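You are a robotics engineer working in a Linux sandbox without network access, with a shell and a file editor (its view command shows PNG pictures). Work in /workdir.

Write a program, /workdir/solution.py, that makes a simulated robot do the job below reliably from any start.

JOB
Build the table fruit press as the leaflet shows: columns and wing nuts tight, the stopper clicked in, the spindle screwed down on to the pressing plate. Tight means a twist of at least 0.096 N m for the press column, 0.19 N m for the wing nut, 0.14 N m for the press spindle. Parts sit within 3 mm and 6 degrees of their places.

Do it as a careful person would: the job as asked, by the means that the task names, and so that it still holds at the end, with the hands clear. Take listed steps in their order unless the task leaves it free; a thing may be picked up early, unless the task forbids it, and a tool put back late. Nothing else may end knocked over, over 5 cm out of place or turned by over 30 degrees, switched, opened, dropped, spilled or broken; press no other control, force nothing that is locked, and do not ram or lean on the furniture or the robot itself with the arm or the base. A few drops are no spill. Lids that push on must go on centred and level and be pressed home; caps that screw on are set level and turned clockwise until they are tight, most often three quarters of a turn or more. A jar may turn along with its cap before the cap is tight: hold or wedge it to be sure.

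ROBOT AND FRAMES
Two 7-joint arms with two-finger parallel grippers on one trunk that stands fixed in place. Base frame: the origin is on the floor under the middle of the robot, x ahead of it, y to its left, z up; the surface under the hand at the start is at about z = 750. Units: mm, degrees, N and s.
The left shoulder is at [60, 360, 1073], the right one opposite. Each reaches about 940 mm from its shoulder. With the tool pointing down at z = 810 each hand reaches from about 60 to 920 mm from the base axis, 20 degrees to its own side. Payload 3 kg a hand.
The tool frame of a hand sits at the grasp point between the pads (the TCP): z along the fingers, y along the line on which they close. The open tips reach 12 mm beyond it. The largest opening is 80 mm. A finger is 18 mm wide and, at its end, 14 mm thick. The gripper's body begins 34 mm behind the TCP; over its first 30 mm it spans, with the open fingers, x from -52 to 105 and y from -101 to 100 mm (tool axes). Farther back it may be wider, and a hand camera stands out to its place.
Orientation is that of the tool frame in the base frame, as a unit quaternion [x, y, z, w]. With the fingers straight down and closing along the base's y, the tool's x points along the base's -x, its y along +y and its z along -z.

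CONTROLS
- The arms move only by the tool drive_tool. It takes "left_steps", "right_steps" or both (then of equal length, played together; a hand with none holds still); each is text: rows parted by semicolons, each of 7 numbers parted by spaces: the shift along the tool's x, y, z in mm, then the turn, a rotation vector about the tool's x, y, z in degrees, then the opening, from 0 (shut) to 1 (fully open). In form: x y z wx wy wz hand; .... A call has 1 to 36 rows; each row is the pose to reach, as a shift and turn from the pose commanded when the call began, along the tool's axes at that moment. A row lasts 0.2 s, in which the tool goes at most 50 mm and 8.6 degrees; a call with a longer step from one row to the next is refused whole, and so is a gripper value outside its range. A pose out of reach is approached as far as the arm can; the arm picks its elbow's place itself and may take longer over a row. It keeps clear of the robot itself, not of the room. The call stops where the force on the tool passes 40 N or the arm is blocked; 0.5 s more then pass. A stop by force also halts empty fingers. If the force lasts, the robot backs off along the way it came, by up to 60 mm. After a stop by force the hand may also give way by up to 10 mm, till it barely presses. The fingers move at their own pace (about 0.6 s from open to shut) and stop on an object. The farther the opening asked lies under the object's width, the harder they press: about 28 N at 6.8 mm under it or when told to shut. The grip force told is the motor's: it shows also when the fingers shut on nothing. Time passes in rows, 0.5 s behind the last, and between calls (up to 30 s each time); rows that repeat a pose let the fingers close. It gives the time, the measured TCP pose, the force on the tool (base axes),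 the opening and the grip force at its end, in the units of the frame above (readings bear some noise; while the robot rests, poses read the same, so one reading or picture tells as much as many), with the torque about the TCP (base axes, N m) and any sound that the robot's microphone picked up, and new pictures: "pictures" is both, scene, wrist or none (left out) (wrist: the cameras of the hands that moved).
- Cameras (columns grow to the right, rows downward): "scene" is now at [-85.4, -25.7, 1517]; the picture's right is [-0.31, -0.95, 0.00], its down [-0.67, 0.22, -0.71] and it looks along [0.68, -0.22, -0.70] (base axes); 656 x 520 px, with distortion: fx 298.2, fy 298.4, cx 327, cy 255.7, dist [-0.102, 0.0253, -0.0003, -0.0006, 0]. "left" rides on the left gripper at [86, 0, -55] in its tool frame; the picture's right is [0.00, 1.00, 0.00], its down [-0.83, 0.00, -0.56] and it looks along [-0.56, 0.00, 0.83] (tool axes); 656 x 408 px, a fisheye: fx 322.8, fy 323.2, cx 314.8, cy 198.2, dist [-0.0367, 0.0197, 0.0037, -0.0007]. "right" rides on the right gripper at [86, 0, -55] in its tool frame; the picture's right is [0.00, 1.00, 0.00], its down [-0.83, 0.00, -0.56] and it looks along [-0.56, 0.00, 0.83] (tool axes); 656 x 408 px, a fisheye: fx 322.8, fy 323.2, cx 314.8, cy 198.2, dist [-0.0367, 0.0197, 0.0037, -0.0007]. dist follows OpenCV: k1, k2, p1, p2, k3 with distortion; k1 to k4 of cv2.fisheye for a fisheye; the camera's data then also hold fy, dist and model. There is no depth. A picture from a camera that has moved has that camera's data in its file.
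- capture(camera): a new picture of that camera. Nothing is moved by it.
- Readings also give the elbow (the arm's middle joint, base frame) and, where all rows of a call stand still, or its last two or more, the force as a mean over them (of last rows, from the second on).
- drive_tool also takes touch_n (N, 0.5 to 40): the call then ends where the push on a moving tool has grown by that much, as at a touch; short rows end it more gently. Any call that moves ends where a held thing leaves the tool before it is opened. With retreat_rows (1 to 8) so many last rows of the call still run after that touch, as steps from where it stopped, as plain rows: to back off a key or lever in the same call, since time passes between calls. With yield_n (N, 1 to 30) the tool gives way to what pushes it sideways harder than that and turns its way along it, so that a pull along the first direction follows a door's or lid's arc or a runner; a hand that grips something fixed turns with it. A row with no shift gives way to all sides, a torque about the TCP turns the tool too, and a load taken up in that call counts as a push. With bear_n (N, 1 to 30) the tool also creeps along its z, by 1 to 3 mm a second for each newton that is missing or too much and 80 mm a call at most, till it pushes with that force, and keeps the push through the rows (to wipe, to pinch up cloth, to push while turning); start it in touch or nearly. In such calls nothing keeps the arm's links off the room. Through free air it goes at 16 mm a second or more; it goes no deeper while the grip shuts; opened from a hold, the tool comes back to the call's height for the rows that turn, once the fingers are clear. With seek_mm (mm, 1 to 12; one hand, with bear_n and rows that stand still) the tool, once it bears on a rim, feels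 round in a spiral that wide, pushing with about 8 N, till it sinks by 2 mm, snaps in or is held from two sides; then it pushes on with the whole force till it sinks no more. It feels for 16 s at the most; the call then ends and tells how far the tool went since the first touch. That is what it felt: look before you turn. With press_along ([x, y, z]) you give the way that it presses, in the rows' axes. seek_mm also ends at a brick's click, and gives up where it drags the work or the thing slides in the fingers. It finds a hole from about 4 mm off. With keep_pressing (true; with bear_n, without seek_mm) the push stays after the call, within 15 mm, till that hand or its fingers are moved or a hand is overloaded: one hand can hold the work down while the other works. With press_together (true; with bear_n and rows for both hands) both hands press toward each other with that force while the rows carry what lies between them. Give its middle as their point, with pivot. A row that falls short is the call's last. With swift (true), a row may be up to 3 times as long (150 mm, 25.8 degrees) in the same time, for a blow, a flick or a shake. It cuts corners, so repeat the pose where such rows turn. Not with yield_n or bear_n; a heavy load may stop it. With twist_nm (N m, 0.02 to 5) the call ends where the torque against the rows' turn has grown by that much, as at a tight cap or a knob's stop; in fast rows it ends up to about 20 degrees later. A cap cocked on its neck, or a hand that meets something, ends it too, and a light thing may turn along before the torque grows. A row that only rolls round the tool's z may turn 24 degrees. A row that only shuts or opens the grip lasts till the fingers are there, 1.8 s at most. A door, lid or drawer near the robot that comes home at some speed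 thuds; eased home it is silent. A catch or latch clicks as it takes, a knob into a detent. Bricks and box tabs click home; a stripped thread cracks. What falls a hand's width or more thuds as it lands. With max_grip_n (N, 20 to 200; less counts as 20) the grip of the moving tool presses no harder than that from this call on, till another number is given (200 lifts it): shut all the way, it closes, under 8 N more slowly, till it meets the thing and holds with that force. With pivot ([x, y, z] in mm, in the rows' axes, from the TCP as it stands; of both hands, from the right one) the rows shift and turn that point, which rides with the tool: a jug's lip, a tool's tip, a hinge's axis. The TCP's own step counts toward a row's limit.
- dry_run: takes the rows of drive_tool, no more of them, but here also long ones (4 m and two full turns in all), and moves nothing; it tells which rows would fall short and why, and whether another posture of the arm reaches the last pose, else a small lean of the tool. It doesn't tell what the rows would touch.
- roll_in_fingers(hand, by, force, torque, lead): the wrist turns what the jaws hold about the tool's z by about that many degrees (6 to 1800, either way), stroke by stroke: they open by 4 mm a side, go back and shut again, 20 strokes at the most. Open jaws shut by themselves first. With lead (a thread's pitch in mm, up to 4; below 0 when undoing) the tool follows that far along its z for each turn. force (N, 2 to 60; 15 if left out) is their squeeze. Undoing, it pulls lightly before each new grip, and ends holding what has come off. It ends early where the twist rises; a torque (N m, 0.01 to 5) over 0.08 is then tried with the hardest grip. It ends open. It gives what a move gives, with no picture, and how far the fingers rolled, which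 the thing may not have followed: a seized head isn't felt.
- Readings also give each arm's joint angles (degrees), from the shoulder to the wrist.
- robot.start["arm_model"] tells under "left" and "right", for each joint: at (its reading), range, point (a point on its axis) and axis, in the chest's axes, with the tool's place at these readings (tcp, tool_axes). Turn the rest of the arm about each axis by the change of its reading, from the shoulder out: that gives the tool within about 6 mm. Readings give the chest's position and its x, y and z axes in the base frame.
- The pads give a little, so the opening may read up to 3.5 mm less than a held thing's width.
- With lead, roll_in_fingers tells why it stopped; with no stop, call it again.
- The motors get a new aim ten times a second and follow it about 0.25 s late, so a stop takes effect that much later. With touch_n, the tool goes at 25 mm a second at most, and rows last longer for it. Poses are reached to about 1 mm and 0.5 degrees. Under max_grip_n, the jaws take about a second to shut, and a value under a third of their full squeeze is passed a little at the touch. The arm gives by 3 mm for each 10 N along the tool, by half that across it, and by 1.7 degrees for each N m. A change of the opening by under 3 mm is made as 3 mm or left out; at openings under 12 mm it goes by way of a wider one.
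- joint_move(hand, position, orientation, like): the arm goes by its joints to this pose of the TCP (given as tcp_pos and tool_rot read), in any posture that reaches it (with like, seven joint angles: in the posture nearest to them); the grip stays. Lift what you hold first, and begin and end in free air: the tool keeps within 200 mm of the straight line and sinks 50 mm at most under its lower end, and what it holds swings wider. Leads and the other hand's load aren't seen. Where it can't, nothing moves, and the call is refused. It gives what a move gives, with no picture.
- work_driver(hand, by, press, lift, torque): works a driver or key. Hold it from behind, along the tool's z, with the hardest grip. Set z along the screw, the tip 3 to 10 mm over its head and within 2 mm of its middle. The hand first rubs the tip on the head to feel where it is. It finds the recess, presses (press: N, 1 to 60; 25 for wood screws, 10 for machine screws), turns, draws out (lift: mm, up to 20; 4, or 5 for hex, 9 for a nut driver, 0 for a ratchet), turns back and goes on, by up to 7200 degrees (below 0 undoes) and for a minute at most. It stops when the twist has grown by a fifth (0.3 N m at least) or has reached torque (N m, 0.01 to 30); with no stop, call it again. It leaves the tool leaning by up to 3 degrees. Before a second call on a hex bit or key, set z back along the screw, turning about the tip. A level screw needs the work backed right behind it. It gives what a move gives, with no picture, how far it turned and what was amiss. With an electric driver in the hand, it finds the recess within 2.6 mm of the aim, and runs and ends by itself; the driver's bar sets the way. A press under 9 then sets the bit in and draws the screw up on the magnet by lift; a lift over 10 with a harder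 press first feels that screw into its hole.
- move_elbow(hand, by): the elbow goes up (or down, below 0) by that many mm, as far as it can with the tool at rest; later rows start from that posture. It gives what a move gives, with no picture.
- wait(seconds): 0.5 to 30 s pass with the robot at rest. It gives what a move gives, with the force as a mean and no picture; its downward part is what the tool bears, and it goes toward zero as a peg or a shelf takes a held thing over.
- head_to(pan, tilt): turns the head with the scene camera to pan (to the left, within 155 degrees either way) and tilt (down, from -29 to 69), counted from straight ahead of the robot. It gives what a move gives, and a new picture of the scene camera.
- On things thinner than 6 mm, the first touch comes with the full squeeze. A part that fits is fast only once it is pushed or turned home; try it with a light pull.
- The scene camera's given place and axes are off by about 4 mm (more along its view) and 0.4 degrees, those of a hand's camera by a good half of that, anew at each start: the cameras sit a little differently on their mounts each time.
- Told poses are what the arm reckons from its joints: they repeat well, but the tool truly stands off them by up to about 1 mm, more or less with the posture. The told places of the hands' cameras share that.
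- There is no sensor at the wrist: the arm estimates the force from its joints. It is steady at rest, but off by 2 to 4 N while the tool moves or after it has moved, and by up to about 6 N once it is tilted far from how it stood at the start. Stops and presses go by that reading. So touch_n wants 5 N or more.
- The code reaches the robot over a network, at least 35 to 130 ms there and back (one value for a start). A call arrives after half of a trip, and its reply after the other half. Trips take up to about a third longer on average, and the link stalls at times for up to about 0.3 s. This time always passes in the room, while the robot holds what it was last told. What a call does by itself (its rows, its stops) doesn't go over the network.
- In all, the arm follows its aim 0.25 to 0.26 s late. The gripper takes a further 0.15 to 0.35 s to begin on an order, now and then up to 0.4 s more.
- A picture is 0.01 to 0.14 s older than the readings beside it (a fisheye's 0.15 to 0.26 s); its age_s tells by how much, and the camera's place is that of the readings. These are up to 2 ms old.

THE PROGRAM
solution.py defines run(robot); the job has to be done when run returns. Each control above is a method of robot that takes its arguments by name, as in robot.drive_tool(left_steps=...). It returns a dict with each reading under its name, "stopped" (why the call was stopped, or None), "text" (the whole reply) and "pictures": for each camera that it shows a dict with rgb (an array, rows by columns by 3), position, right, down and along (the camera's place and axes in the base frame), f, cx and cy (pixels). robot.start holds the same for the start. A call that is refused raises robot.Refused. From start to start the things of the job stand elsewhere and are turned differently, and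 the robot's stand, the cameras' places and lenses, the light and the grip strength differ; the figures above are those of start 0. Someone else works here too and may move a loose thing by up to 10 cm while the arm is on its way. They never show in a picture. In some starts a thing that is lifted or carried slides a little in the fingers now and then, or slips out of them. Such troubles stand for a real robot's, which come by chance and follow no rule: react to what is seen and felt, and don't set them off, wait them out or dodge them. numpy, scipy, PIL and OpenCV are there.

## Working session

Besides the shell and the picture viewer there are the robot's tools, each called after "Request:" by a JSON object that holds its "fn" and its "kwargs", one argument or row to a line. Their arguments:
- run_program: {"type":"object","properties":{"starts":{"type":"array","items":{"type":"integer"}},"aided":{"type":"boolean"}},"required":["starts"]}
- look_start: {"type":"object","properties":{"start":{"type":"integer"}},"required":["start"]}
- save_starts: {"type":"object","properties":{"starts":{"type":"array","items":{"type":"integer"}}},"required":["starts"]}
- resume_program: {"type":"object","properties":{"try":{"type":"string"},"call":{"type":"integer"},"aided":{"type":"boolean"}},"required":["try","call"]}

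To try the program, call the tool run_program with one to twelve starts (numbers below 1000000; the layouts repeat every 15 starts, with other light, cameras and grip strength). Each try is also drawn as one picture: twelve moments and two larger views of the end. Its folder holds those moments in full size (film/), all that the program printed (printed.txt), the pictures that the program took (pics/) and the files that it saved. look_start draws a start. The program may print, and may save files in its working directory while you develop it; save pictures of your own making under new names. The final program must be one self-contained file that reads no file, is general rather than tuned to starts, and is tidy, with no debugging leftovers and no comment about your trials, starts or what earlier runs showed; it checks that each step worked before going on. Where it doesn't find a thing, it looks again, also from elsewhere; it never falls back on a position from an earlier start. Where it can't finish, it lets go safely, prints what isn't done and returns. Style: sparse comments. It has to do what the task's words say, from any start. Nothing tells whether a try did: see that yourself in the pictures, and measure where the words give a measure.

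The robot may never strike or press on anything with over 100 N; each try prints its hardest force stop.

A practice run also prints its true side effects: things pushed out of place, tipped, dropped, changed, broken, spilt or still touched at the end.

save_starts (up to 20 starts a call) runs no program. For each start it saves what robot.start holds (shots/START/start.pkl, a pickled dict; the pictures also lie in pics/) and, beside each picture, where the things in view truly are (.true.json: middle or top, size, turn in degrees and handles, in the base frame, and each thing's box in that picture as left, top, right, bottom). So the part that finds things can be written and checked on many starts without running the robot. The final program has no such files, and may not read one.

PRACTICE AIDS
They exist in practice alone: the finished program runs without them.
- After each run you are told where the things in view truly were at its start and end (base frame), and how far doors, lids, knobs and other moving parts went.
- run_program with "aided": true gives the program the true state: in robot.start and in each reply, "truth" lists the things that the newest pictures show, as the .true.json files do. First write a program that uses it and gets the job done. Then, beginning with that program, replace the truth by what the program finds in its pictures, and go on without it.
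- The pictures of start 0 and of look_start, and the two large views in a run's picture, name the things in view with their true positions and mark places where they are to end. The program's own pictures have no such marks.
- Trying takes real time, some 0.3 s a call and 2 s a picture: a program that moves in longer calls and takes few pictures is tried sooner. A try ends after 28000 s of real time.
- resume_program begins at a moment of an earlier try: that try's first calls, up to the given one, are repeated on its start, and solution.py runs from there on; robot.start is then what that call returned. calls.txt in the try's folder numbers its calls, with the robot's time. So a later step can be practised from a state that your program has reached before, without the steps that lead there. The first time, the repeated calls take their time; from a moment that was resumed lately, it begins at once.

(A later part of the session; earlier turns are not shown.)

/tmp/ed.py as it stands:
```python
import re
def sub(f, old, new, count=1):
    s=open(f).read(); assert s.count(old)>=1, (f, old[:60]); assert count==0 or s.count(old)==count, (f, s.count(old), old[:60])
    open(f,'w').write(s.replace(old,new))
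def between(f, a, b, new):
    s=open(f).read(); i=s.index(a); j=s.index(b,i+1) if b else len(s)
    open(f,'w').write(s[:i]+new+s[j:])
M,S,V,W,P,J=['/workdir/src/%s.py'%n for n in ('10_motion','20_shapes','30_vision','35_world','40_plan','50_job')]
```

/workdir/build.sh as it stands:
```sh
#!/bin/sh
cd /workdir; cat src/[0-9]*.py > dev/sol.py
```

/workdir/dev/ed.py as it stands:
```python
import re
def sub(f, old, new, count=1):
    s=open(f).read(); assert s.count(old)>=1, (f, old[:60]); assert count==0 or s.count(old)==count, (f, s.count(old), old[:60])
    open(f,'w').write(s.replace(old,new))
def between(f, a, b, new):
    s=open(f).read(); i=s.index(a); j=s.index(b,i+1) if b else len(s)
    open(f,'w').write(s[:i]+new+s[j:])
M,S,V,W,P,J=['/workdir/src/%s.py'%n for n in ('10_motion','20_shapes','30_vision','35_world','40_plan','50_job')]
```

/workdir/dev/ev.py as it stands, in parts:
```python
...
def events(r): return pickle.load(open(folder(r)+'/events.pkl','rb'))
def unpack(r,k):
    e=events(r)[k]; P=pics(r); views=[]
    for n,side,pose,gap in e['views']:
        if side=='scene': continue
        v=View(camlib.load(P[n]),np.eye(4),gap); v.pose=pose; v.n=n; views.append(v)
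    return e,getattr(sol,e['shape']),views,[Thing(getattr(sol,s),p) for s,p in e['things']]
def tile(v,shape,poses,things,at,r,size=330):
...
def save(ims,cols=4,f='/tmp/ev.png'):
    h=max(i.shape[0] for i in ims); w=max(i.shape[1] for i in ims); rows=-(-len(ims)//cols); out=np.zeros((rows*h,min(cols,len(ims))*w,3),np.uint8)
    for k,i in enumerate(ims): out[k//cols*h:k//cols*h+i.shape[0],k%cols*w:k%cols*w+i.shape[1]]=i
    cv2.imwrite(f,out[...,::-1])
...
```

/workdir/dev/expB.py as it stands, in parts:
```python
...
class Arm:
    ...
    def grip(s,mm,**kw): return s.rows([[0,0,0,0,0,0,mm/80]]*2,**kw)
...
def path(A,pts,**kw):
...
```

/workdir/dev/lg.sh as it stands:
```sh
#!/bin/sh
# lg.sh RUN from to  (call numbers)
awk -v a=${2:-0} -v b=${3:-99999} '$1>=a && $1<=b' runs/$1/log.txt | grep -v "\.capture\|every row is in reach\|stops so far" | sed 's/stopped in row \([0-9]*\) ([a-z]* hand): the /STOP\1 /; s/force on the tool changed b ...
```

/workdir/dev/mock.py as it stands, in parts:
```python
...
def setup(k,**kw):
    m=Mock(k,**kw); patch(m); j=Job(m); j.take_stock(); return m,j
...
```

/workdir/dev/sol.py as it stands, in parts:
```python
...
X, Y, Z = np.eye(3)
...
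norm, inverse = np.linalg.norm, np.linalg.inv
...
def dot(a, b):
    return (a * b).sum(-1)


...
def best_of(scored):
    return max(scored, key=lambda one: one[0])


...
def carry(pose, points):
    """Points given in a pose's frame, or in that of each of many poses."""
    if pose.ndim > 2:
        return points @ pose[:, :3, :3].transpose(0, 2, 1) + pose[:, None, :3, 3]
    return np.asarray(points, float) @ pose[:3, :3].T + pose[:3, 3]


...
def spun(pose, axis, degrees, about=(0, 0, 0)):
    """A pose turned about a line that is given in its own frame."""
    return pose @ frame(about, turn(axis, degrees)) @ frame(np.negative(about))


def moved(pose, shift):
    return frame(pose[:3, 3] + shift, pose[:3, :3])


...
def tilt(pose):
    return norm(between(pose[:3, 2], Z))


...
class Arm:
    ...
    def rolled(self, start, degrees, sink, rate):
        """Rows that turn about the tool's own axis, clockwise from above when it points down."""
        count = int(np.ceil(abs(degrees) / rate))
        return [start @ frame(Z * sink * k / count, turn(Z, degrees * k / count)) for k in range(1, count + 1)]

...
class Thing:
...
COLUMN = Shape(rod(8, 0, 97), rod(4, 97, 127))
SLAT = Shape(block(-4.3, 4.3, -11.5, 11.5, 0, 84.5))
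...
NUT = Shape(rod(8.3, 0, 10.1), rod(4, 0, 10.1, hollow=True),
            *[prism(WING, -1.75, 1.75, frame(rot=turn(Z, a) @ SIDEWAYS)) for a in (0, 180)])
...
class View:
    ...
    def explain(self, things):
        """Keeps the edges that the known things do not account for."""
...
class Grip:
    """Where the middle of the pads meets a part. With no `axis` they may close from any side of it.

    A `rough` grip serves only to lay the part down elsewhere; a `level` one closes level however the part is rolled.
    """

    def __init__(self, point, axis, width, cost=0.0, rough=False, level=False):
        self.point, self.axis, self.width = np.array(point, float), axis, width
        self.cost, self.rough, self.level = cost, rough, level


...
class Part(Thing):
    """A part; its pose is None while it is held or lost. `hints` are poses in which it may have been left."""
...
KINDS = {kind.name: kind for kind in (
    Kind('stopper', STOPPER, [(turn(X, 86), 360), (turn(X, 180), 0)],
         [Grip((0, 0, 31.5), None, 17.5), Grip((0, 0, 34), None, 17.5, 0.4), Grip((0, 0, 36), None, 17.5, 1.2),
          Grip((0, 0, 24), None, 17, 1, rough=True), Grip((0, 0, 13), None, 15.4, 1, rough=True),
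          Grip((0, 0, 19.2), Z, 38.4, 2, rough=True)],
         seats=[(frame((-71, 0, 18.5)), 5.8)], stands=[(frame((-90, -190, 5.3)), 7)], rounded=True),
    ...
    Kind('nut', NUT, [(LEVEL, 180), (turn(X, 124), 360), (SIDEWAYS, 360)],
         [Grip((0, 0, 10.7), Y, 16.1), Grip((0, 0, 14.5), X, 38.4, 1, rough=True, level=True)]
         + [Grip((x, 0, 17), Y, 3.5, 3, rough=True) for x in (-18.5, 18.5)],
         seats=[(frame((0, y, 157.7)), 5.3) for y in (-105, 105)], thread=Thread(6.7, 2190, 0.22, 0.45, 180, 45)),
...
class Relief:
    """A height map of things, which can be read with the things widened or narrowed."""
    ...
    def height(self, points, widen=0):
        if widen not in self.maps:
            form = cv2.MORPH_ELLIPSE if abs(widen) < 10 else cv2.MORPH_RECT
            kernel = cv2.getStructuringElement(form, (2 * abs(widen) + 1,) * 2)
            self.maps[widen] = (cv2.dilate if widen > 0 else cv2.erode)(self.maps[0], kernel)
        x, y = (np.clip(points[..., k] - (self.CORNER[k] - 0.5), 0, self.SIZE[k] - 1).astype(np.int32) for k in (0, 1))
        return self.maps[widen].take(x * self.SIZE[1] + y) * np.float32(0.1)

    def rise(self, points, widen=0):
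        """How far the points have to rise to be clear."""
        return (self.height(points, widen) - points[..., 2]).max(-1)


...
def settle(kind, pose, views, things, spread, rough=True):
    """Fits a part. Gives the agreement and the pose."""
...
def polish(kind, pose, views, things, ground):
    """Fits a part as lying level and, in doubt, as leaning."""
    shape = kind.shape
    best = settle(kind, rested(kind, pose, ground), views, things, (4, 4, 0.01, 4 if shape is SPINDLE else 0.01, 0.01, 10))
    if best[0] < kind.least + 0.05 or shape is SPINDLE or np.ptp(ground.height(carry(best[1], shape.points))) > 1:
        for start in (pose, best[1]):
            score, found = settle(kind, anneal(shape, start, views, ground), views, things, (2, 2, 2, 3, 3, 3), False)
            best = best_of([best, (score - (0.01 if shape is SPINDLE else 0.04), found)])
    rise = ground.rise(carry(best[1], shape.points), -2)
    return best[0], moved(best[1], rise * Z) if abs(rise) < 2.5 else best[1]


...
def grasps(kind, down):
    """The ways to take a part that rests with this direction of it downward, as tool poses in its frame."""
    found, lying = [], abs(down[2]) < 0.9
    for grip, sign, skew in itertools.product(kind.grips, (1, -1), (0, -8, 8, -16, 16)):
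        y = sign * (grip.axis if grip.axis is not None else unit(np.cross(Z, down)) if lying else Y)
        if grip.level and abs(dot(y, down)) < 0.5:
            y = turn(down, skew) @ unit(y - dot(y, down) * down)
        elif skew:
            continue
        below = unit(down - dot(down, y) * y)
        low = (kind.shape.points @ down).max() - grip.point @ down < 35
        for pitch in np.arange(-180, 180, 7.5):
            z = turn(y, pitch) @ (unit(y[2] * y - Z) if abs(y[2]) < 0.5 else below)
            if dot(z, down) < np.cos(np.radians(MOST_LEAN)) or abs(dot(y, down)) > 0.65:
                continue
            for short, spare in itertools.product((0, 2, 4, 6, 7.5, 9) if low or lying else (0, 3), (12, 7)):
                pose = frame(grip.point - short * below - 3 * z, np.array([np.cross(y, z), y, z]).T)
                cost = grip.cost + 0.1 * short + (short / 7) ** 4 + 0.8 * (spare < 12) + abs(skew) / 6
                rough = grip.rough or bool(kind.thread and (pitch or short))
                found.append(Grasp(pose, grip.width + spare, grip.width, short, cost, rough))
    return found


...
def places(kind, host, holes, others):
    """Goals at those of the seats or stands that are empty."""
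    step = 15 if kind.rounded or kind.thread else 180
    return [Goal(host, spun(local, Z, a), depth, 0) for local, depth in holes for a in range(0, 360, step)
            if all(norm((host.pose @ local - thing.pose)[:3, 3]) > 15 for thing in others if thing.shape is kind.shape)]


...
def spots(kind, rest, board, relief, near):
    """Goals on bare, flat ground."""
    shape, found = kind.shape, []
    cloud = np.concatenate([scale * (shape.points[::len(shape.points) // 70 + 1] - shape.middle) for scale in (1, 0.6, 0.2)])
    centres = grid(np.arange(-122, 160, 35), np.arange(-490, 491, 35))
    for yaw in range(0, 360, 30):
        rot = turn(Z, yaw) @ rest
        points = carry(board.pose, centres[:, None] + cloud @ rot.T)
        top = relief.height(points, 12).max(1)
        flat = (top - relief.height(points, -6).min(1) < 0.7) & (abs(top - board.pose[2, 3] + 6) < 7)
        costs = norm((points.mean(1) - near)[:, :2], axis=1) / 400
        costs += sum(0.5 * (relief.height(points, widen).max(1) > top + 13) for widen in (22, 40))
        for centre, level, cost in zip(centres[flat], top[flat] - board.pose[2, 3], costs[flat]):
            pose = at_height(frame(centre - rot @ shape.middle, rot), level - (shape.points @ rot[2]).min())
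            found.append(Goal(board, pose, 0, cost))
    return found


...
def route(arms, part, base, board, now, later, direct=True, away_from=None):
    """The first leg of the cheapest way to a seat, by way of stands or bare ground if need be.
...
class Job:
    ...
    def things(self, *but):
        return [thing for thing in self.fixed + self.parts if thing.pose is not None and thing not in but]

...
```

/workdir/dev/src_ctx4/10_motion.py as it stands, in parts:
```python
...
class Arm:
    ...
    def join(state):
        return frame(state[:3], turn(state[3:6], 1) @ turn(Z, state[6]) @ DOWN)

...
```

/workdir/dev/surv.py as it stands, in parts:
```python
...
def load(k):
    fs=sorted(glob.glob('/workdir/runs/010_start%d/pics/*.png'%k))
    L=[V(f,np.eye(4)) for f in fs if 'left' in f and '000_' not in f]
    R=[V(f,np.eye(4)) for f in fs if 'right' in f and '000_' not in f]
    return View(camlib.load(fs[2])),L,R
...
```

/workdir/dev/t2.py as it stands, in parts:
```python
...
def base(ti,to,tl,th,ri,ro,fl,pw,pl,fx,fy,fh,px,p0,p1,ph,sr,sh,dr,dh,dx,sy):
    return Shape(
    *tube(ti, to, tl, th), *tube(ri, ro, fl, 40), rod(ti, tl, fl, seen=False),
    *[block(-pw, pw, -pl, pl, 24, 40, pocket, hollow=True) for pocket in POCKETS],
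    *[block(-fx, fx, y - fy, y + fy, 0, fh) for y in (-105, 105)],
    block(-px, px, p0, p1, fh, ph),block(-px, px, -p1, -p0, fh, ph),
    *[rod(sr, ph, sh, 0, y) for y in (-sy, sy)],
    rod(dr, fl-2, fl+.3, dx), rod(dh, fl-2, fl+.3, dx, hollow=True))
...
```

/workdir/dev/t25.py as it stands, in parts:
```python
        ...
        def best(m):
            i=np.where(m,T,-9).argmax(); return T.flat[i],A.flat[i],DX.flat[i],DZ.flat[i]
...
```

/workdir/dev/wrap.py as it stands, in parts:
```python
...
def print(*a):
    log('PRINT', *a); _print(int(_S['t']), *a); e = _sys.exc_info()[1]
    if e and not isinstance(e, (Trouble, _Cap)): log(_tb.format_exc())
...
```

```bash
cd /workdir; cat > dev/t46.py <<'EOF'
from mock import *
for k in map(int,sys.argv[1:]):
    m,j=setup(k,verbose=False); built=[]; out=[]
    for part in j.parts:
        if part.pose is not None and part.shape not in (COLUMN, SLAT):
            later = j.fixed + built + [one for one in j.parts[len(built) + 1:] if one.pose is not None]
            leg = route(j.arms, part, j.base, j.board, later, later); now=j.things(part)
            l0=route(j.arms, part, j.base, j.board, now, later) if leg is None or leg.cost>10 else leg
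            out.append('%s %s%s'%(part.kind.name,'%.0f'%leg.cost if leg else 'None','' if l0 is leg else '(%s)'%('%.0f'%l0.cost if l0 else None)))
        seats = places(part.kind, j.base, part.kind.seats, built)
        built.append(Thing(part.shape, j.base.pose @ seats[0].local))
    print(k,', '.join(out),flush=True)
EOF
python3 dev/t46.py 0 1 2 3 4 5 6 7 > /tmp/a.txt 2>&1 & python3 dev/t46.py 8 9 10 11 12 13 14 > /tmp/b.txt 2>&1; wait; cat /tmp/a.txt /tmp/b.txt; grep -h "STOPPER" runs/019_start207/log.txt | head -5 | cut -c1-150; grep -h LEG runs/019_start207/log.txt | head -2
```

```text
0 stopper 10, hoop 0, plate 0, bar 4, nut 8, nut 1, spindle 9
1 stopper 10(10), hoop 0, plate 1, bar 4, nut 1, nut 3, spindle 14(14)
2 stopper 9, hoop 0, plate 0, bar 4, nut 2, nut 1, spindle 18(17)
3 stopper 10, hoop 0, plate 0, bar 4, nut 8, nut 2, spindle 14(15)
4 stopper 10(10), hoop 0, plate 0, bar 4, nut 5, nut 5, spindle 12(12)
5 stopper 9, hoop 0, plate 2, bar 13(12), nut 1, nut 10(10), spindle 21(16)
6 stopper 10, hoop 0, plate 0, bar 4, nut 3, nut 11(None), spindle 9
7 stopper 11(11), hoop 0, plate 0, bar 4, nut 1, nut 23(23), spindle 13(12)
8 stopper 15(15), hoop 0, plate 0, bar 4, nut 2, nut 0, spindle 15(None)
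9 stopper 7, hoop 0, plate 1, bar 4, nut 3, nut 2, spindle 13(14)
10 stopper 9, hoop 0, plate 0, bar 4, nut 2, nut 1, spindle 14(15)
11 stopper 11(11), hoop 0, plate 0, bar 4, nut 0, nut 16(16), spindle 9
12 stopper None, hoop 0, plate 1, bar 4, nut 1, nut 1, spindle 8
13 stopper 6, hoop 0, plate 0, bar 6, nut 1, nut 15(15), spindle 8
14 stopper None, hoop 1, plate 0, bar 4, nut 6, nut 5, spindle 15(14)
  52   46.4 EV11 take_stock STOPPER 0.29 [810.2 -52.3 778. ] t125.3 y93  
  60   87.9 EV12 close_in STOPPER 0.40 [809.9 -53.7 778.8] t127.1 y97  
  64  107.0 EV13 fit:pick STOPPER 0.00 [809.9 -53.1 778.8] t127.1 y96 d[0.  0.6 0. ] r[ 0. -0. -1.] 
  73  120.7 EV14 see_load STOPPER 0.09 [ 524.7 -541.1  772.4] t97.8 y-61 d[0. 0. 0.] r[0. 0. 0.] 
  83  131.1 EV15 close_in STOPPER 0.39 [ 530.8 -543.4  756.2] t85.5 y-53  
  61   87.9 LEG right c14.5 R [819.6 -51.6 777.9] L8 Y192 -> spot[ 516.8 -545.6  767.2] L37 Y30 grip[0.8 5.2 8.5] w15.4 short4
  84  131.1 LEG right c4.4  [ 504.1 -563.3  767. ] L40 Y37 -> seat[568.1 -59.5 814.3] L45 Y2 grip[-0.2  8.1 34.1] w17.5 short6
```

```bash
cd /workdir; grep -h "LEG\|> clear\|> set_as\|take_stock " runs/019_start209/log.txt | head -16 | cut -c1-170; cat dev/mkworld.py; python3 - <<'EOF'
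import pickle,numpy as np
np.set_printoptions(suppress=True,precision=1)
for k in (12,14):
    w=pickle.load(open('/workdir/dev/world%d.pkl'%k,'rb'))
    print([(n,p[:3,3]) for n,p in w if n not in('slat',)])
EOF
```

```text
  35   31.2 EV3 fit:take_stock BOARD 0.00 [ 679.4 -159.2  761.8] t0.0 y0 d[-0.2  0.1 -0. ] r[0.  0.  0.1] 
  52   47.2 EV4 fit:take_stock BOARD 0.00 [ 679.4 -160.2  761.5] t0.0 y-0 d[-0.  -1.  -0.3] r[-0.   0.  -0.1] 
  52   47.2 EV6 take_stock HOOP 0.48 [828.6 197.9 761.6] t0.0 y73  
  52   47.2 EV7 take_stock PLATE 0.56 [ 809.  -531.5  761.4] t0.0 y-6  
  52   47.2 EV8 take_stock SPINDLE 0.34 [ 846.  -318.7  767.5] t85.8 y-60  
  52   47.2 EV9 take_stock NUT 0.40 [ 622.6 -355.5  761.4] t0.0 y123  
  52   47.2 EV10 take_stock NUT 0.38 [ 654.8 -421.4  761.4] t0.0 y-7  
  52   47.2 EV11 take_stock STOPPER 0.29 [ 735.1 -405.   768.5] t86.0 y-167  
  60   88.2 > clear_round stopper
  60   88.2 > set_aside column
  61   88.2 LEG right c3.3  [ 729.4 -350.2  858.4] L0 Y45 -> stand[ 589.4 -430.2  858.4] L0 Y30 grip[ 0.  0. 97.] w15.7 short0
  82  137.8 LEG right c9.6  [ 728.  -375.8  777.6] L19 Y-77 -> spot[ 549.1 -620.1  765.5] L19 Y30 grip[ 0.   6.9 31. ] w17.5 short4
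 105  176.4 LEG right c4.4  [ 546.7 -620.3  767. ] L41 Y30 -> seat[ 616.7 -159.3  814.4] L45 Y0 grip[ 0.   8.1 34. ] w17.5 short6
 127  203.3 LEG right c0.2  [ 664.4 -350.2  858.4] L0 Y45 -> seat[680.3 -54.7 898.8] L0 Y75 grip[ 0.  0. 97.] w15.7 short0
 161  269.4 LEG right c0.4  [ 590.3 -429.4  858.4] L0 Y30 -> seat[ 680.2 -264.   898.8] L0 Y60 grip[ 0.  0. 97.] w15.7 short0
 185  297.1 LEG right c0.4  [ 594.9 -399.3  855.8] L19 Y69 -> seat[ 680.2 -264.   898.8] L0 Y60 grip[ 0.  0. 97.] w15.7 short0
from ev import *
for k in (0,4,8,10,14):
    d=[d for d in sorted(glob.glob('/workdir/runs/01[568]_start*')) if int(d.split('start')[1])%15==k][-1]
    E=events(os.path.basename(d))
    e=next(e for e in E if len(e['things'])==23 and e['tag']=='find')
    T=e['things']+[(e['shape'],e['p1'])]
    fixed=[(None,dict(T)[n]) for n in ('BASE','BOARD','LABEL','TABLE','LEAFLET')]
    w=fixed+[(n.lower(),p) for n,p in T if n.lower() in KINDS]
    print(k,d,len(w),w[4][1][:3,3]-w[0][1][:3,3]); pickle.dump(w,open('/workdir/dev/world%d.pkl'%k,'wb'))
for k in range(15):
    w=pickle.load(open('/workdir/dev/world%d.pkl'%k,'rb')); print(k,w[0][1][:3,3],w[4][1][:3,3]-w[0][1][:3,3],round(bearing(w[4][1][:3,0])))
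[(None, array([630.1, -61.6, 761.6])), (None, array([629.6, -61.5, 761.6])), (None, array([629.6, -61.5, 761.6])), (None, array([455.6, -61.6, 749.6])), (None, array([ 893. , -102.3,  749.6])), ('column', array([ 614.8, -251.5,  761.6])), ('column', array([ 679.8, -251.4,  761.6])), ('bar', array([779.6, -61.3, 771.6])), ('hoop', array([753. , 245.2, 763.8])), ('plate', array([ 792.9, -281.4,  760.3])), ('spindle', array([ 492. , -252.7,  769.5])), ('stopper', array([ 577.3, -442.4,  794. ])), ('nut', array([ 703.7, -304.5,  759.6])), ('nut', array([ 572.9, -437.5,  760.8]))]
[(None, array([ 681. , -160.2,  761.4])), (None, array([ 679.8, -160.8,  761.4])), (None, array([ 679.8, -160.8,  761.4])), (None, array([ 505.8, -160.9,  749.4])), (None, array([ 934.4, -249.6,  750. ])), ('column', array([ 664.8, -350.8,  761.4])), ('column', array([ 729.8, -350.8,  761.4])), ('hoop', array([829. , 197.3, 763.4])), ('plate', array([ 809.8, -531.4,  761.4])), ('bar', array([ 829.8, -160.8,  771.4])), ('nut', array([ 623.5, -356. ,  761.4])), ('nut', array([ 655.8, -422. ,  761.4])), ('spindle', array([ 846.7, -319.2,  766.4])), ('stopper', array([ 736. , -406.5,  768.5]))]
```

```bash
cd /workdir; python3 - <<'EOF'
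import sys; sys.path.insert(0,'/workdir/dev')
from ev import *
w=pickle.load(open('/workdir/dev/world12.pkl','rb')); e=events('019_start207')[12]
C=dict(e['things'])['BOARD']; p=w[1][1]@inverse(C)@e['p1']
w=[(n,p if n=='stopper' else q) for n,q in w]; pickle.dump(w,open('/workdir/dev/world12.pkl','wb'))
EOF
W=200 sh dev/lg.sh 019_start200 508 532 | grep -v "real"; for r in 019_start215 018_start65 018_start80 015_start35; do echo $r; grep -n "NUT\|LEG" runs/$r/log.txt | grep -B2 -A2 "w38.4" | cut -c1-170 | head -6; done
```

```text
 509 698.3 .r travel/go n8 [548.9 -388.1 868.2] L0 Y15 g79.9 F [-1 -3 -4] T0.04 q [26, 12, -28, 139, 11, 30, -26] 
 510 698.3 EV104 close_in NUT 0.26 [584.5 -381.1 758.3] t94.3 y-97 
 512 728.9 .r travel/go n8 [574.8 -353.3 868 ] L0 Y-90 g79.9 F [0 -2 -2] T-0.05 q [46, 20, -44, 133, 25, 34, 72] 
 515 733.1 .r travel/go n17 [600.9 -380 868 ] L0 Y180 g79.9 F [-4 -2 -3] T-0.12 q [-2, 17, 0, 129, 0, 33, -182] 
 516 733.1 EV105 close_in NUT 0.30 [584.1 -381.2 758 ] t92.7 y-97 
 516 733.1 > plan nut
 517 733.1 LEG right c10.5 R [569.2 -379.7 764.3] L10 Y-7 -> spot[643.4 -550.3 780.9] L59 Y-78 grip[2 6.7 14.7] w38.4 short4
 517 733.1 > pick nut
 519 766.6 .r travel/go n14 [562.3 -379.1 798.8] L10 Y-7 g50.0 F [-1 -4 -2] T0.12 q [20, 24, -16, 140, 33, 8, -20] 
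 520 766.6 EV106 fit:pick NUT 0.00 [584.1 -381.3 758 ] t92.7 y-97 d[0 0 0] r[0 0 -0.6] 
 520 766.6 still True
 521 767.5 .r pick/lower_round n1 [565.2 -378.7 787.7] L10 Y-7 g50.0 F [-1 -2 -1] T0.10 q [18, 26, -14, 138, 35, 7, -21] 
 522 769.3 .r lower_round/feel n6 [569.7 -379.8 763.8] L10 Y-7 g50.0 F [-1 -3 -2] T0.12 q [14, 30, -10, 136, 37, 4, -23] 
 523 770.3 .r lower_round/feel n3 [569.7 -379.8 763.8] L10 Y-7 g50.0 F [-1 -2 -2] T0.04 q [14, 30, -10, 136, 37, 4, -23] STOP3 touch
 524 771.1 .r pick/lower_round n1 [569.6 -379.6 765.1] L10 Y-7 g50.0 F [-1 -2 -2] T0.03 q [14, 30, -10, 136, 36, 4, -23] 
 525 772.9 .r pick/fingers n2 [571.2 -378.8 769.5] L11 Y-7 g15.3 F [-2 -1 8] T0.18 q [14, 29, -10, 136, 36, 5, -23] 
 526 775.1 .r pick/fingers n2 [571 -378.9 769.8] L11 Y-7 g50.3 F [-3 -4 -3] T0.12 q [14, 29, -10, 136, 36, 5, -23] 
 526 775.1 PRINT nut: the fingers did not shut on it
 527 776.0 .r free_hand/fingers n2 [571.1 -378.9 769.8] L10 Y-7 g50.3 F [-3 -4 -2] T0.13 q [14, 29, -10, 136, 36, 5, -23] 
 528 777.4 .r free_hand/back_off n4 [562.9 -378.5 798.7] L10 Y-7 g50.3 F [0 -2 -3] T0.04 q [20, 24, -16, 140, 33, 7, -19] 
 528 777.4 > advance nut
 528 777.4 > find nut
 530 779.0 .r travel/go n5 [549.1 -374 868.4] L0 Y-15 g79.9 F [1 -2 -1] T-0.02 q [35, 13, -35, 139, 15, 30, 2] thud 
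019_start215
873: 546  738.5 LEG right c0.2  [ 784.4 -541.8  777.9] L0 Y0 -> seat[ 731.  -157.2  911.6] L0 Y90 grip[ 0.  0. 16.] w30.0 short0
917: 573  791.1 EV108 close_in NUT 0.34 [ 585.2 -378.6  759. ] t94.9 y-97  
920: 574  791.1 LEG right c10.5 R [ 570.2 -377.3  764.7] L12 Y-7 -> spot[ 645.3 -547.9  781.4] L59 Y-79 grip[ 2.1  6.6 14.5] w38.4 short4
925: 577  823.6 EV109 fit:pick NUT 0.00 [ 585.7 -378.7  759. ] t94.9 y-97 d[ 0.5 -0.   0. ] r[ 0.   0.  -0.2] 
937: 586  835.4 EV110 see_load NUT 0.09 [ 645.1 -547.4  774.1] t23.7 y-151 d[0. 0. 0.] r[0. 0. 0.] 
018_start65
744: 448  581.6 LEG right c0.2  [ 749.1 -616.   764.3] L0 Y0 -> seat[ 729.3 -161.   910.6] L0 Y90 grip[ 0.  0. 16.] w30.0 short0
781: 469  608.1 EV102 find NUT 0.36 [ 583.7 -380.4  760.2] t100.9 y-96  
784: 470  608.1 LEG right c11.6 R [ 567.9 -379.5  766. ] L33 Y-6 -> spot[ 614.  -404.2  781.6] L44 Y10 grip[ 2.5  8.3 14.5] w38.4 short6
789: 473  641.8 EV103 fit:pick NUT 0.00 [ 584.1 -380.7  760.2] t100.9 y-97 d[ 0.4 -0.3  0. ] r[ 0.   0.  -0.2] 
822: 492  662.3 EV104 find NUT 0.41 [ 618.6 -402.8  761.6] t0.5 y-58  
018_start80
840: 510  730.2 EV106 inspect NUT 0.32 [ 728.  -266.2  912.4] t0.4 y-139 d[-0.1  0.  -0.1] r[-0.2 -0.4 29.9] 
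851: 516  735.5 EV107 find NUT 0.27 [ 582.9 -381.3  758. ] t93.2 y-98  
854: 517  735.5 LEG right c10.0 R [ 567.3 -379.2  765.9] L26 Y-8 -> spot[ 613.3 -403.8  782.2] L44 Y15 grip[ 2.2  8.5 15.3] w38.4 short6
859: 520  769.0 EV108 fit:pick NUT 0.00 [ 582.9 -381.3  758. ] t93.2 y-99 d[-0. -0.  0.] r[ 0.  -0.  -1.1] 
883: 534  784.3 EV109 find NUT 0.16 [ 690.3 -487.5  791.6] t88.4 y180  
015_start35
763: 470  624.7 LEG right c7.2  [ 878.1 -229.2  791.5] L11 Y91 -> seat[ 729.3 -230.7  914.5] L7 Y90 grip[  0.  -72.4  20. ] w30.0 short4
800: 492  649.7 EV106 find NUT 0.33 [ 583.5 -378.7  758.4] t93.9 y-97  
803: 493  649.7 LEG right c10.5 R [ 568.6 -377.3  764.4] L11 Y-7 -> spot[ 642.5 -549.4  781. ] L59 Y-79 grip[ 2.1  6.6 14.6] w38.4 short4
808: 496  681.7 EV107 fit:pick NUT 0.00 [ 583.9 -379.5  758.4] t93.9 y-98 d[ 0.3 -0.8  0. ] r[ 0.   0.  -1.8] 
820: 505  693.0 EV108 see_load NUT 0.09 [ 642.4 -549.4  775. ] t24.0 y-151 d[0. 0. 0.] r[0. 0. 0.] 
```

```bash
cd /workdir; cat > dev/t47.py <<'EOF'
from ev import *
kinds={v.shape:v for v in KINDS.values()}; K=KINDS['nut']; ims=[]
for run,k in (('019_start200',105),('019_start215',108),('018_start65',102),('018_start80',107),('015_start35',106)):
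    e,shape,views,things=unpack(run,k)
    things=[Part(kinds[t.shape],t.pose) if t.shape in kinds else t for t in things]
    for v in views: v.explain(things)
    g=Relief([t for t in things if not isinstance(t,Part)]); B=things[1].pose
    res=[]
    for roll in range(-30,31,10):
      for dz in (0,3):
        p=moved(spun(e['p1'],Z,roll),dz*Z)
        s,q=settle(K,p,views,things,(3,3,3,12,12,8),False); s,q=settle(K,q,views,things,(3,3,3,12,12,8),False); res.append((s,q))
    s,q=best_of(res)
    def d(p): return '%s tilt %.0f X.z %.2f rise %.1f'%((inverse(B)@p)[:3,3],tilt(p),p[2,0],g.rise(carry(p,NUT.points),-1))
    print(run,len(views),'%.2f'%e['score'],d(e['p1']),'| %.2f'%s,d(q))
    at=carry(q,NUT.middle)
    for v in views[-4:]: ims.append(tile(v,NUT,[(e['p1'],(255,0,0)),(q,(0,255,255))],things,at,26,260))
    while len(ims)%4: ims.append(ims[-1]*0)
save(ims)
EOF
python3 dev/t47.py
```

```text
019_start200 4 0.30 [-145.35 -220.37   -3.29] tilt 93 X.z 0.29 rise 0.0 | 0.32 [-145.33 -220.53   -2.88] tilt 92 X.z 0.30 rise -0.6
019_start215 2 0.34 [-145.86 -220.17   -2.89] tilt 95 X.z 0.31 rise 0.0 | 0.37 [-145.83 -220.01    0.62] tilt 102 X.z 0.35 rise -0.7
018_start65 2 0.36 [-146.3  -219.81   -1.26] tilt 101 X.z 0.29 rise 0.0 | 0.41 [-146.28 -219.73   -0.08] tilt 102 X.z 0.30 rise -0.8
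018_start80 2 0.27 [-146.62 -220.83   -3.16] tilt 93 X.z 0.25 rise 0.0 | 0.26 [-146.63 -220.16   -1.57] tilt 92 X.z 0.22 rise -1.7
015_start35 2 0.33 [-145.37 -218.9    -3.13] tilt 94 X.z 0.30 rise 0.0 | 0.31 [-145.36 -218.87   -2.03] tilt 97 X.z 0.28 rise -0.6
```

View /tmp/ev.png

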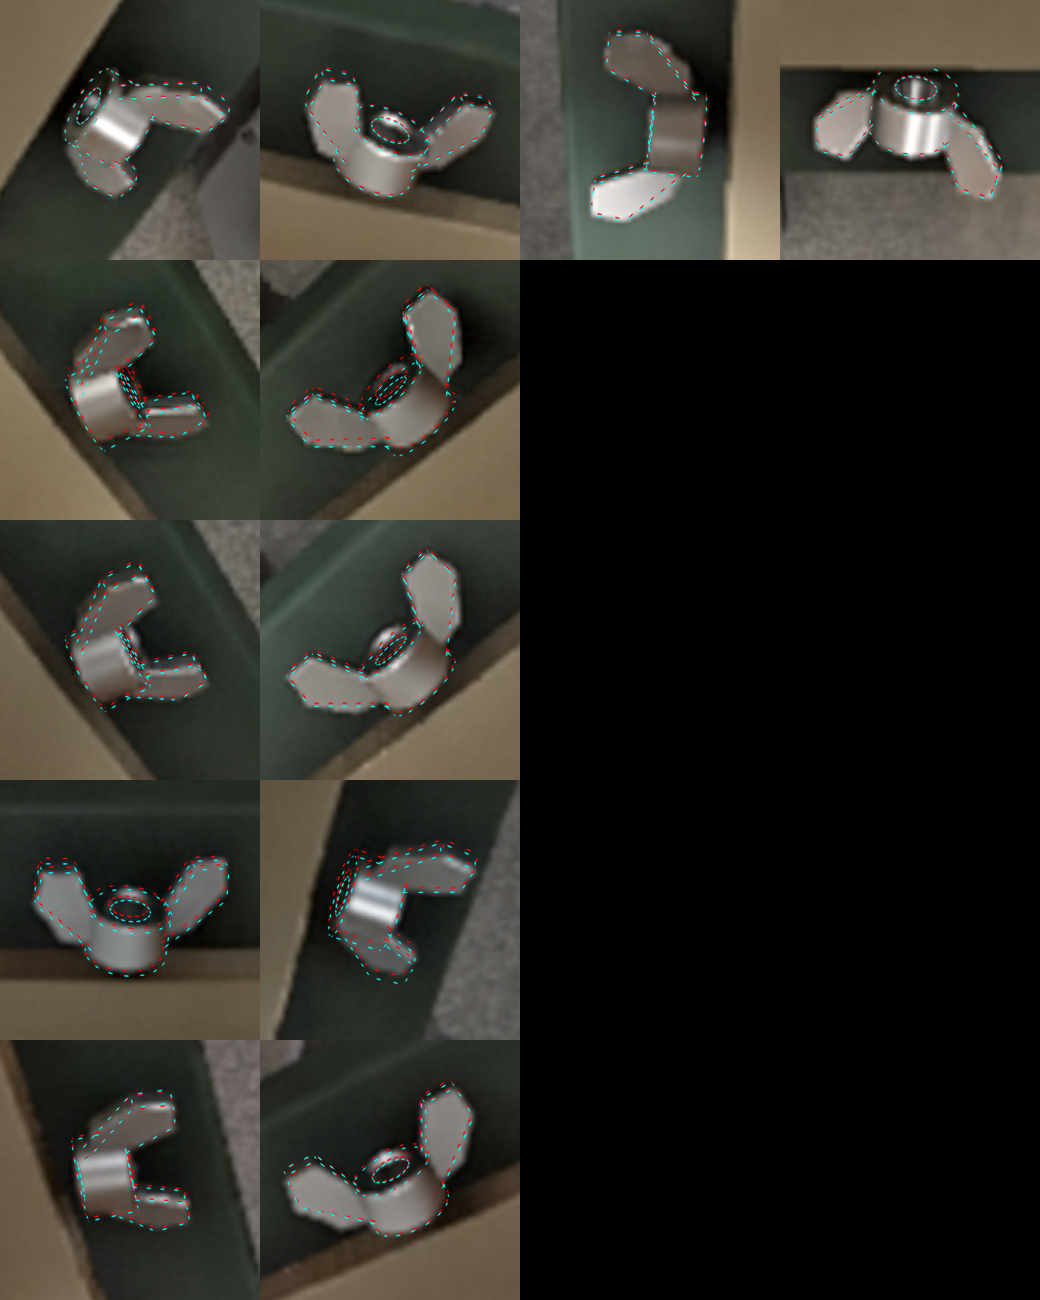

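```bash
cd /workdir; for a in "019_start215 577 584" "018_start65 473 480" "018_start80 520 529" "015_start35 496 503"; do set -- $a; echo $1; W=150 sh dev/lg.sh $1 $2 $3 | grep -v "EV\|still\|>"; done; for f in runs/01[5689]_*/log.txt; do grep -A14 "LEG.*w38.4" $f | grep -v "dry\|capture" | awk -v f=$(echo $f|cut -c6-18) '/LEG/{s=$0} /lower_round\/feel|pick\/lower_round|pick\/fingers/{gsub(/\[ +/,"[");z=z" "$8 ($0~/stopped/?"t":""); g=$11} END{if(s)print f, substr(s,23,50), z, g}'; done
```

```text
019_start215
 578 824.6 .r pick/lower_round n1 [565.5 -376.8 788 ] L12 Y-7 g49.9 F [0 -2 -2] T0.02 q [1, 24, -2, 142, 3, 1, 3] 
 579 826.4 .r lower_round/feel n6 [570.7 -377.3 765 ] L12 Y-7 g49.9 F [1 -1 -0] T-0.05 q [1, 29, -2, 139, 3, -1, 3] 
 580 827.5 .r lower_round/feel n3 [570.7 -377.2 764.6] L12 Y-7 g49.9 F [2 0 -1] T-0.06 q [1, 29, -2, 139, 3, -1, 3] STOP3 touch
 581 828.3 .r pick/lower_round n1 [570.7 -377.2 764.6] L12 Y-7 g49.9 F [1 0 -1] T-0.07 q [1, 29, -2, 139, 3, -1, 3] 
 582 830.2 .r pick/fingers n2 [570.5 -377.3 765 ] L12 Y-7 g37.4 F [0 -1 -2] T-0.09 q [1, 29, -2, 139, 3, -1, 3] 
 583 831.2 .r transfer/pick n2 [570.8 -377.3 789.1] L12 Y-7 g37.4 F [0 0 -3] T-0.22 q [1, 24, -2, 141, 3, 1, 3] 
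018_start65
 474 642.7 .r pick/lower_round n1 [555 -378.8 786.4] L33 Y-7 g49.8 F [0 -1 -0] T0.19 q [-65, 132, -71] 
 475 644.5 .r lower_round/feel n6 [568.6 -379.3 765.3] L33 Y-7 g49.8 F [0 0 2] T0.24 q [-63, 134, -71] 
 476 645.7 .r lower_round/feel n3 [568.4 -378.9 765.2] L33 Y-7 g49.8 F [1 0 3] T0.31 q [-63, 134, -71] STOP3 touch
 477 646.4 .r pick/lower_round n1 [568.5 -379 765.2] L33 Y-7 g49.8 F [1 0 3] T0.31 q [-63, 134, -71] 
 478 647.8 .r pick/fingers n2 [568.5 -379.1 765.8] L33 Y-7 g37.0 F [1 -2 2] T0.35 q [-63, 134, -71] 
 479 648.8 .r transfer/pick n2 [568.4 -379.8 789.8] L33 Y-7 g37.0 F [2 -1 0] T0.18 q [-66, 131, -70] 
018_start80
 521 770.0 .r pick/lower_round n1 [557.3 -377.7 787.2] L25 Y-9 g50.0 F [0 0 -0] T0.15 q [-3, 9, 2] 
 522 771.9 .r lower_round/feel n6 [567 -378.1 766.4] L25 Y-9 g50.0 F [2 0 1] T0.13 q [-2, 8, 2] 
 523 773.1 .r lower_round/feel n3 [566.7 -377.8 764.8] L25 Y-9 g50.0 F [2 -1 0] T0.19 q [-2, 8, 2] STOP3 touch
 524 774.0 .r pick/lower_round n1 [566.8 -377.9 764.8] L26 Y-9 g50.0 F [2 -1 1] T0.18 q [-2, 8, 2] 
 525 775.3 .r pick/fingers n2 [566.4 -378 765 ] L26 Y-9 g2.9 F [0 0 3] T0.07 q [-2, 8, 2] STOP1 force on the tool passed its limit at 40 N (the readin
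 526 777.1 .r pick/fingers n2 [566.4 -377.9 765 ] L26 Y-9 g50.7 F [1 0 1] T0.07 q [-2, 8, 2] 
 526 777.1 PRINT nut: the fingers did not shut on it
 527 778.2 .r free_hand/fingers n2 [566.4 -377.9 765 ] L26 Y-9 g50.7 F [1 0 1] T0.07 q [-2, 8, 2] 
 528 779.6 .r free_hand/back_off n4 [551.8 -375.2 796.1] L26 Y-9 g50.7 F [0 0 0] T-0.07 q [-3, 9, 1] 
015_start35
 497 682.6 .r pick/lower_round n1 [563.9 -377.6 788 ] L11 Y-8 g50.8 F [2 0 1] T0.04 q [-3, -2, 9] 
 498 684.3 .r lower_round/feel n6 [569.5 -377.4 764.9] L12 Y-8 g50.8 F [2 -1 0] T-0.13 q [-3, -2, 9] 
 499 685.5 .r lower_round/feel n3 [569.2 -377.4 764 ] L11 Y-8 g50.8 F [1 -2 2] T-0.06 q [-3, -2, 9] STOP3 touch
 500 686.2 .r pick/lower_round n1 [569.3 -377.4 764 ] L12 Y-8 g50.8 F [2 -2 1] T-0.08 q [-3, -2, 9] 
 501 688.1 .r pick/fingers n2 [569.1 -377.4 764.5] L11 Y-8 g37.1 F [3 -1 -1] T-0.12 q [-3, -2, 9] 
 502 689.0 .r transfer/pick n2 [569.3 -377.1 788.2] L11 Y-8 g37.1 F [1 -1 -2] T-0.12 q [-3, -2, 9] 
015_start165/ c6.5 R [ 517.2 -632.   773.8] L0 Y68 -> spot[ 507.  797.5] 774.1] 773.9]t 773.9] 774.5] g38.6
015_start18/l c7.3 R [ 508.8 -238.3  783.2] L8 Y58 -> spot[ 507.  806.7] 783.5] 782.2]t 783.4] 782.9] g38.5
015_start35/l c10.5 R [ 568.6 -377.3  764.4] L11 Y-7 -> spot[ 64  788. 764.9] 764.t 764. 764.5] g37.1
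015_start37/l c14.4 R [ 502.8 -550.8  764.7] L49 Y31 -> spot[ 54  786.1] 763.7] 762.5]t 762.5] 763.6] 780.1] 764.7] 764.6]t 764.6] 765.1] g38.5
015_start40/l c4.5 R [ 649.2 -332.7  778.7] L0 Y7 -> spot[ 682.5  803.1] 778.5] 778.4] g38.3
015_start41/l c14.1 R [ 502.2 -601.9  765.5] L41 Y-148 -> spot[   787.3] 762.7] 762.6]t 762.6] 763.9] 783.7] 765.3] 764.9]t 764.9] 765.3] g38.5
016_start44/l c5.4 R [ 622.4 -355.7  783.4] L14 Y33 -> spot[ 556  
016_start49/l c4.5 R [ 535.4 -519.9  779.3] L0 Y75 -> spot[ 508.  803. 779.2] 779.1] g38.5
016_start52/l c14.3 R [ 501.2 -551.4  765.2] L49 Y32 -> spot[ 54  787.1] 763.4] 762.7]t 762.7] 763.3] 780.8] 765.2] 764.8]t 764.8] 764.8] g38.4
016_start56/l c14.1 R [ 504.8 -601.7  765.3] L41 Y-147 -> spot[   787. 762.7] 762.7]t 762.7] 764. 782.9] 765.5] 765.1]t 765.1] 766. Y-146
016_start58/l 14.2 R [ 513.8 -282.8  765.2] L49 Y-172 -> spot[ 5  781.4] 765.6] 764.5]t 764.5] 765.2] 780.9] 765.4] 764.4]t 765.8] 765.5] g38.4
018_start180/ c6.6 R [ 517.6 -629.8  774.3] L0 Y68 -> spot[ 507.  798.7] 774.3] 774.3]t 774.3] g50.9
018_start48/l c7.4 R [ 508.8 -238.9  783. ] L8 Y59 -> spot[ 507.  807.1] 782.5] 782.2]t 783.2] 782.7] g38.4
018_start59/l c4.6 R [ 656.1 -422.3  778.9] L0 Y84 -> spot[ 733.  806.3] 782.8] 782.4] 803.1] 778.9] 778.8] g38.6
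018_start65/l c11.6 R [ 567.9 -379.5  766. ] L33 Y-6 -> spot[ 61  786.4] 765.3] 765.2]t 765.2] 765.8] g37.0
018_start67/l 14.4 R [ 501.8 -340.6  777.3] L56 Y-180 -> spot[ 5  787.9] 763. 762.9]t 762.9] 763.3] 789.8] 777.6] 776.6]t 777.7] 777.4] g38.6
018_start71/l c14.0 R [ 504.9 -603.4  766.1] L42 Y-150 -> spot[   788.1] 763.7] 762.9]t 762.9] 764.1] 784.5] 765.5] 765.3]t 765.3] 765.3] g38.5
018_start73/l 14.7 R [ 513.8 -280.2  764.3] L57 Y-171 -> spot[ 5  777.3] 764.6] 764.6]t 764.6] 764.8] g38.8
018_start80/l c10.0 R [ 567.3 -379.2  765.9] L26 Y-8 -> spot[ 61  787.2] 766.4] 764.8]t 764.8] 765.t 765. Y-9
019_start198/ c7.3 R [ 507.9 -237.6  778.5] L23 Y67 -> spot[ 508  800.9] 778.1] 778.3] g38.5
019_start200/ c14.0 R [ 540.8 -637.1  755.5] L34 Y0 -> spot[ 642  787.7] 763.8] 763.8]t 765.1] 769.5] 769.8] g50.3
019_start202/ 14.4 R [ 503.1 -339.5  777.2] L49 Y-182 -> spot[ 5  787.6] 763. 762.8]t 762.8] 763.8] 792.3] 777. 776.8]t 777. 777.2] g38.5
019_start206/ c14.1 R [ 500. -604.  765.] L49 Y33 -> spot[ 546.   786.6] 763.3] 763.t 762.9] 763.2] 780.7] 765.5] 765.4]t 765.3] 765.4] g38.6
019_start208/ 14.7 R [ 514.  -279.5  764.9] L56 Y-171 -> spot[ 5  778. 764.5] 763.7]t 764.6] 764.1] g38.6
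019_start209/ c4.7 R [ 654.6 -421.7  778.9] L0 Y83 -> spot[ 733.  806.1] 789.2]t 802.6] 778.8] 778.8] g38.5
019_start215/ c10.5 R [ 570.2 -377.3  764.7] L12 Y-7 -> spot[ 64  788. 765. 764.6]t 764.6] 765. Y-7
```

```bash
cd /workdir; cat > /tmp/e.py <<'EOF'
import sys; sys.path.insert(0,'/workdir/dev')
from ed import *
sub(W,'''    A `rough` grip serves only to lay the part down elsewhere; a `level` one closes level however the part is rolled.
    """

    def __init__(self, point, axis, width, cost=0.0, rough=False, level=False):''','''    A `rough` grip serves only to lay the part down elsewhere. Where the axis slopes by less than `level` degrees,
    the pads close level instead.
    """

    def __init__(self, point, axis, width, cost=0.0, rough=False, level=0):''')
sub(W,'''Grip((0, 0, 14.5), X, 38.4, 1, rough=True, level=True)]
''','''Grip((0, 0, 14.5), X, 38.4, 1, rough=True, level=11)]
         + [Grip((x, 0, z), X, 27, rough=True, level=30) for x in (-5.5, 5.5) for z in (11, 14)]
''')
sub(P,"        if grip.level and abs(dot(y, down)) < 0.5:","        if abs(dot(y, down)) < np.sin(np.radians(grip.level)):")
sub(W,'''    rise = ground.rise(carry(best[1], shape.points), -2)
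    return best[0], moved(best[1], rise * Z) if abs(rise) < 2.5 else best[1]''','''    score, pose = best
    rise = ground.rise(carry(pose, shape.points), -2)
    return score * (ground.height(carry(pose, shape.middle)) > 0), moved(pose, rise * Z) if abs(rise) < 2.5 else pose''')
sub(P,'''        costs += sum(0.5 * (relief.height(points, widen).max(1) > top + 13) for widen in (22, 40))
''','''        costs += sum(0.5 * (relief.height(points, widen).max(1) > top + 13) for widen in (22, 40))
        costs += 0.6 * (relief.height(points, -60).min(1) == 0)
''')
EOF
python3 /tmp/e.py; sh build.sh; for a in "019_start200 105" "019_start215 108" "018_start65 102" "018_start80 107"; do python3 dev/t44.py $a; done; cat dev/expT.py | head -40
```

```text
r c11.7 R [ 568 -385  769] lean18 yaw   1 -> spot[ 639 -556  782] lean51 yaw -71 grip[ 9. 10. 14.] w27.0 o12 173.72631931304932
r c11.4 R [ 573 -382  770] lean12 yaw  -7 -> spot[ 641 -555  780] lean59 yaw -79 grip[ 9. 10. 11.] w27.0 o12 174.3101749420166
r c12.1 R [ 568 -384  769] lean11 yaw  -6 -> spot[ 639 -555  783] lean56 yaw -80 grip[ 9. 10. 13.] w27.0 o12 180.59281182289124
Still running in the background as job /tmp/bash_jobs.1000/cb2273c978c4 (pid 20533).
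```

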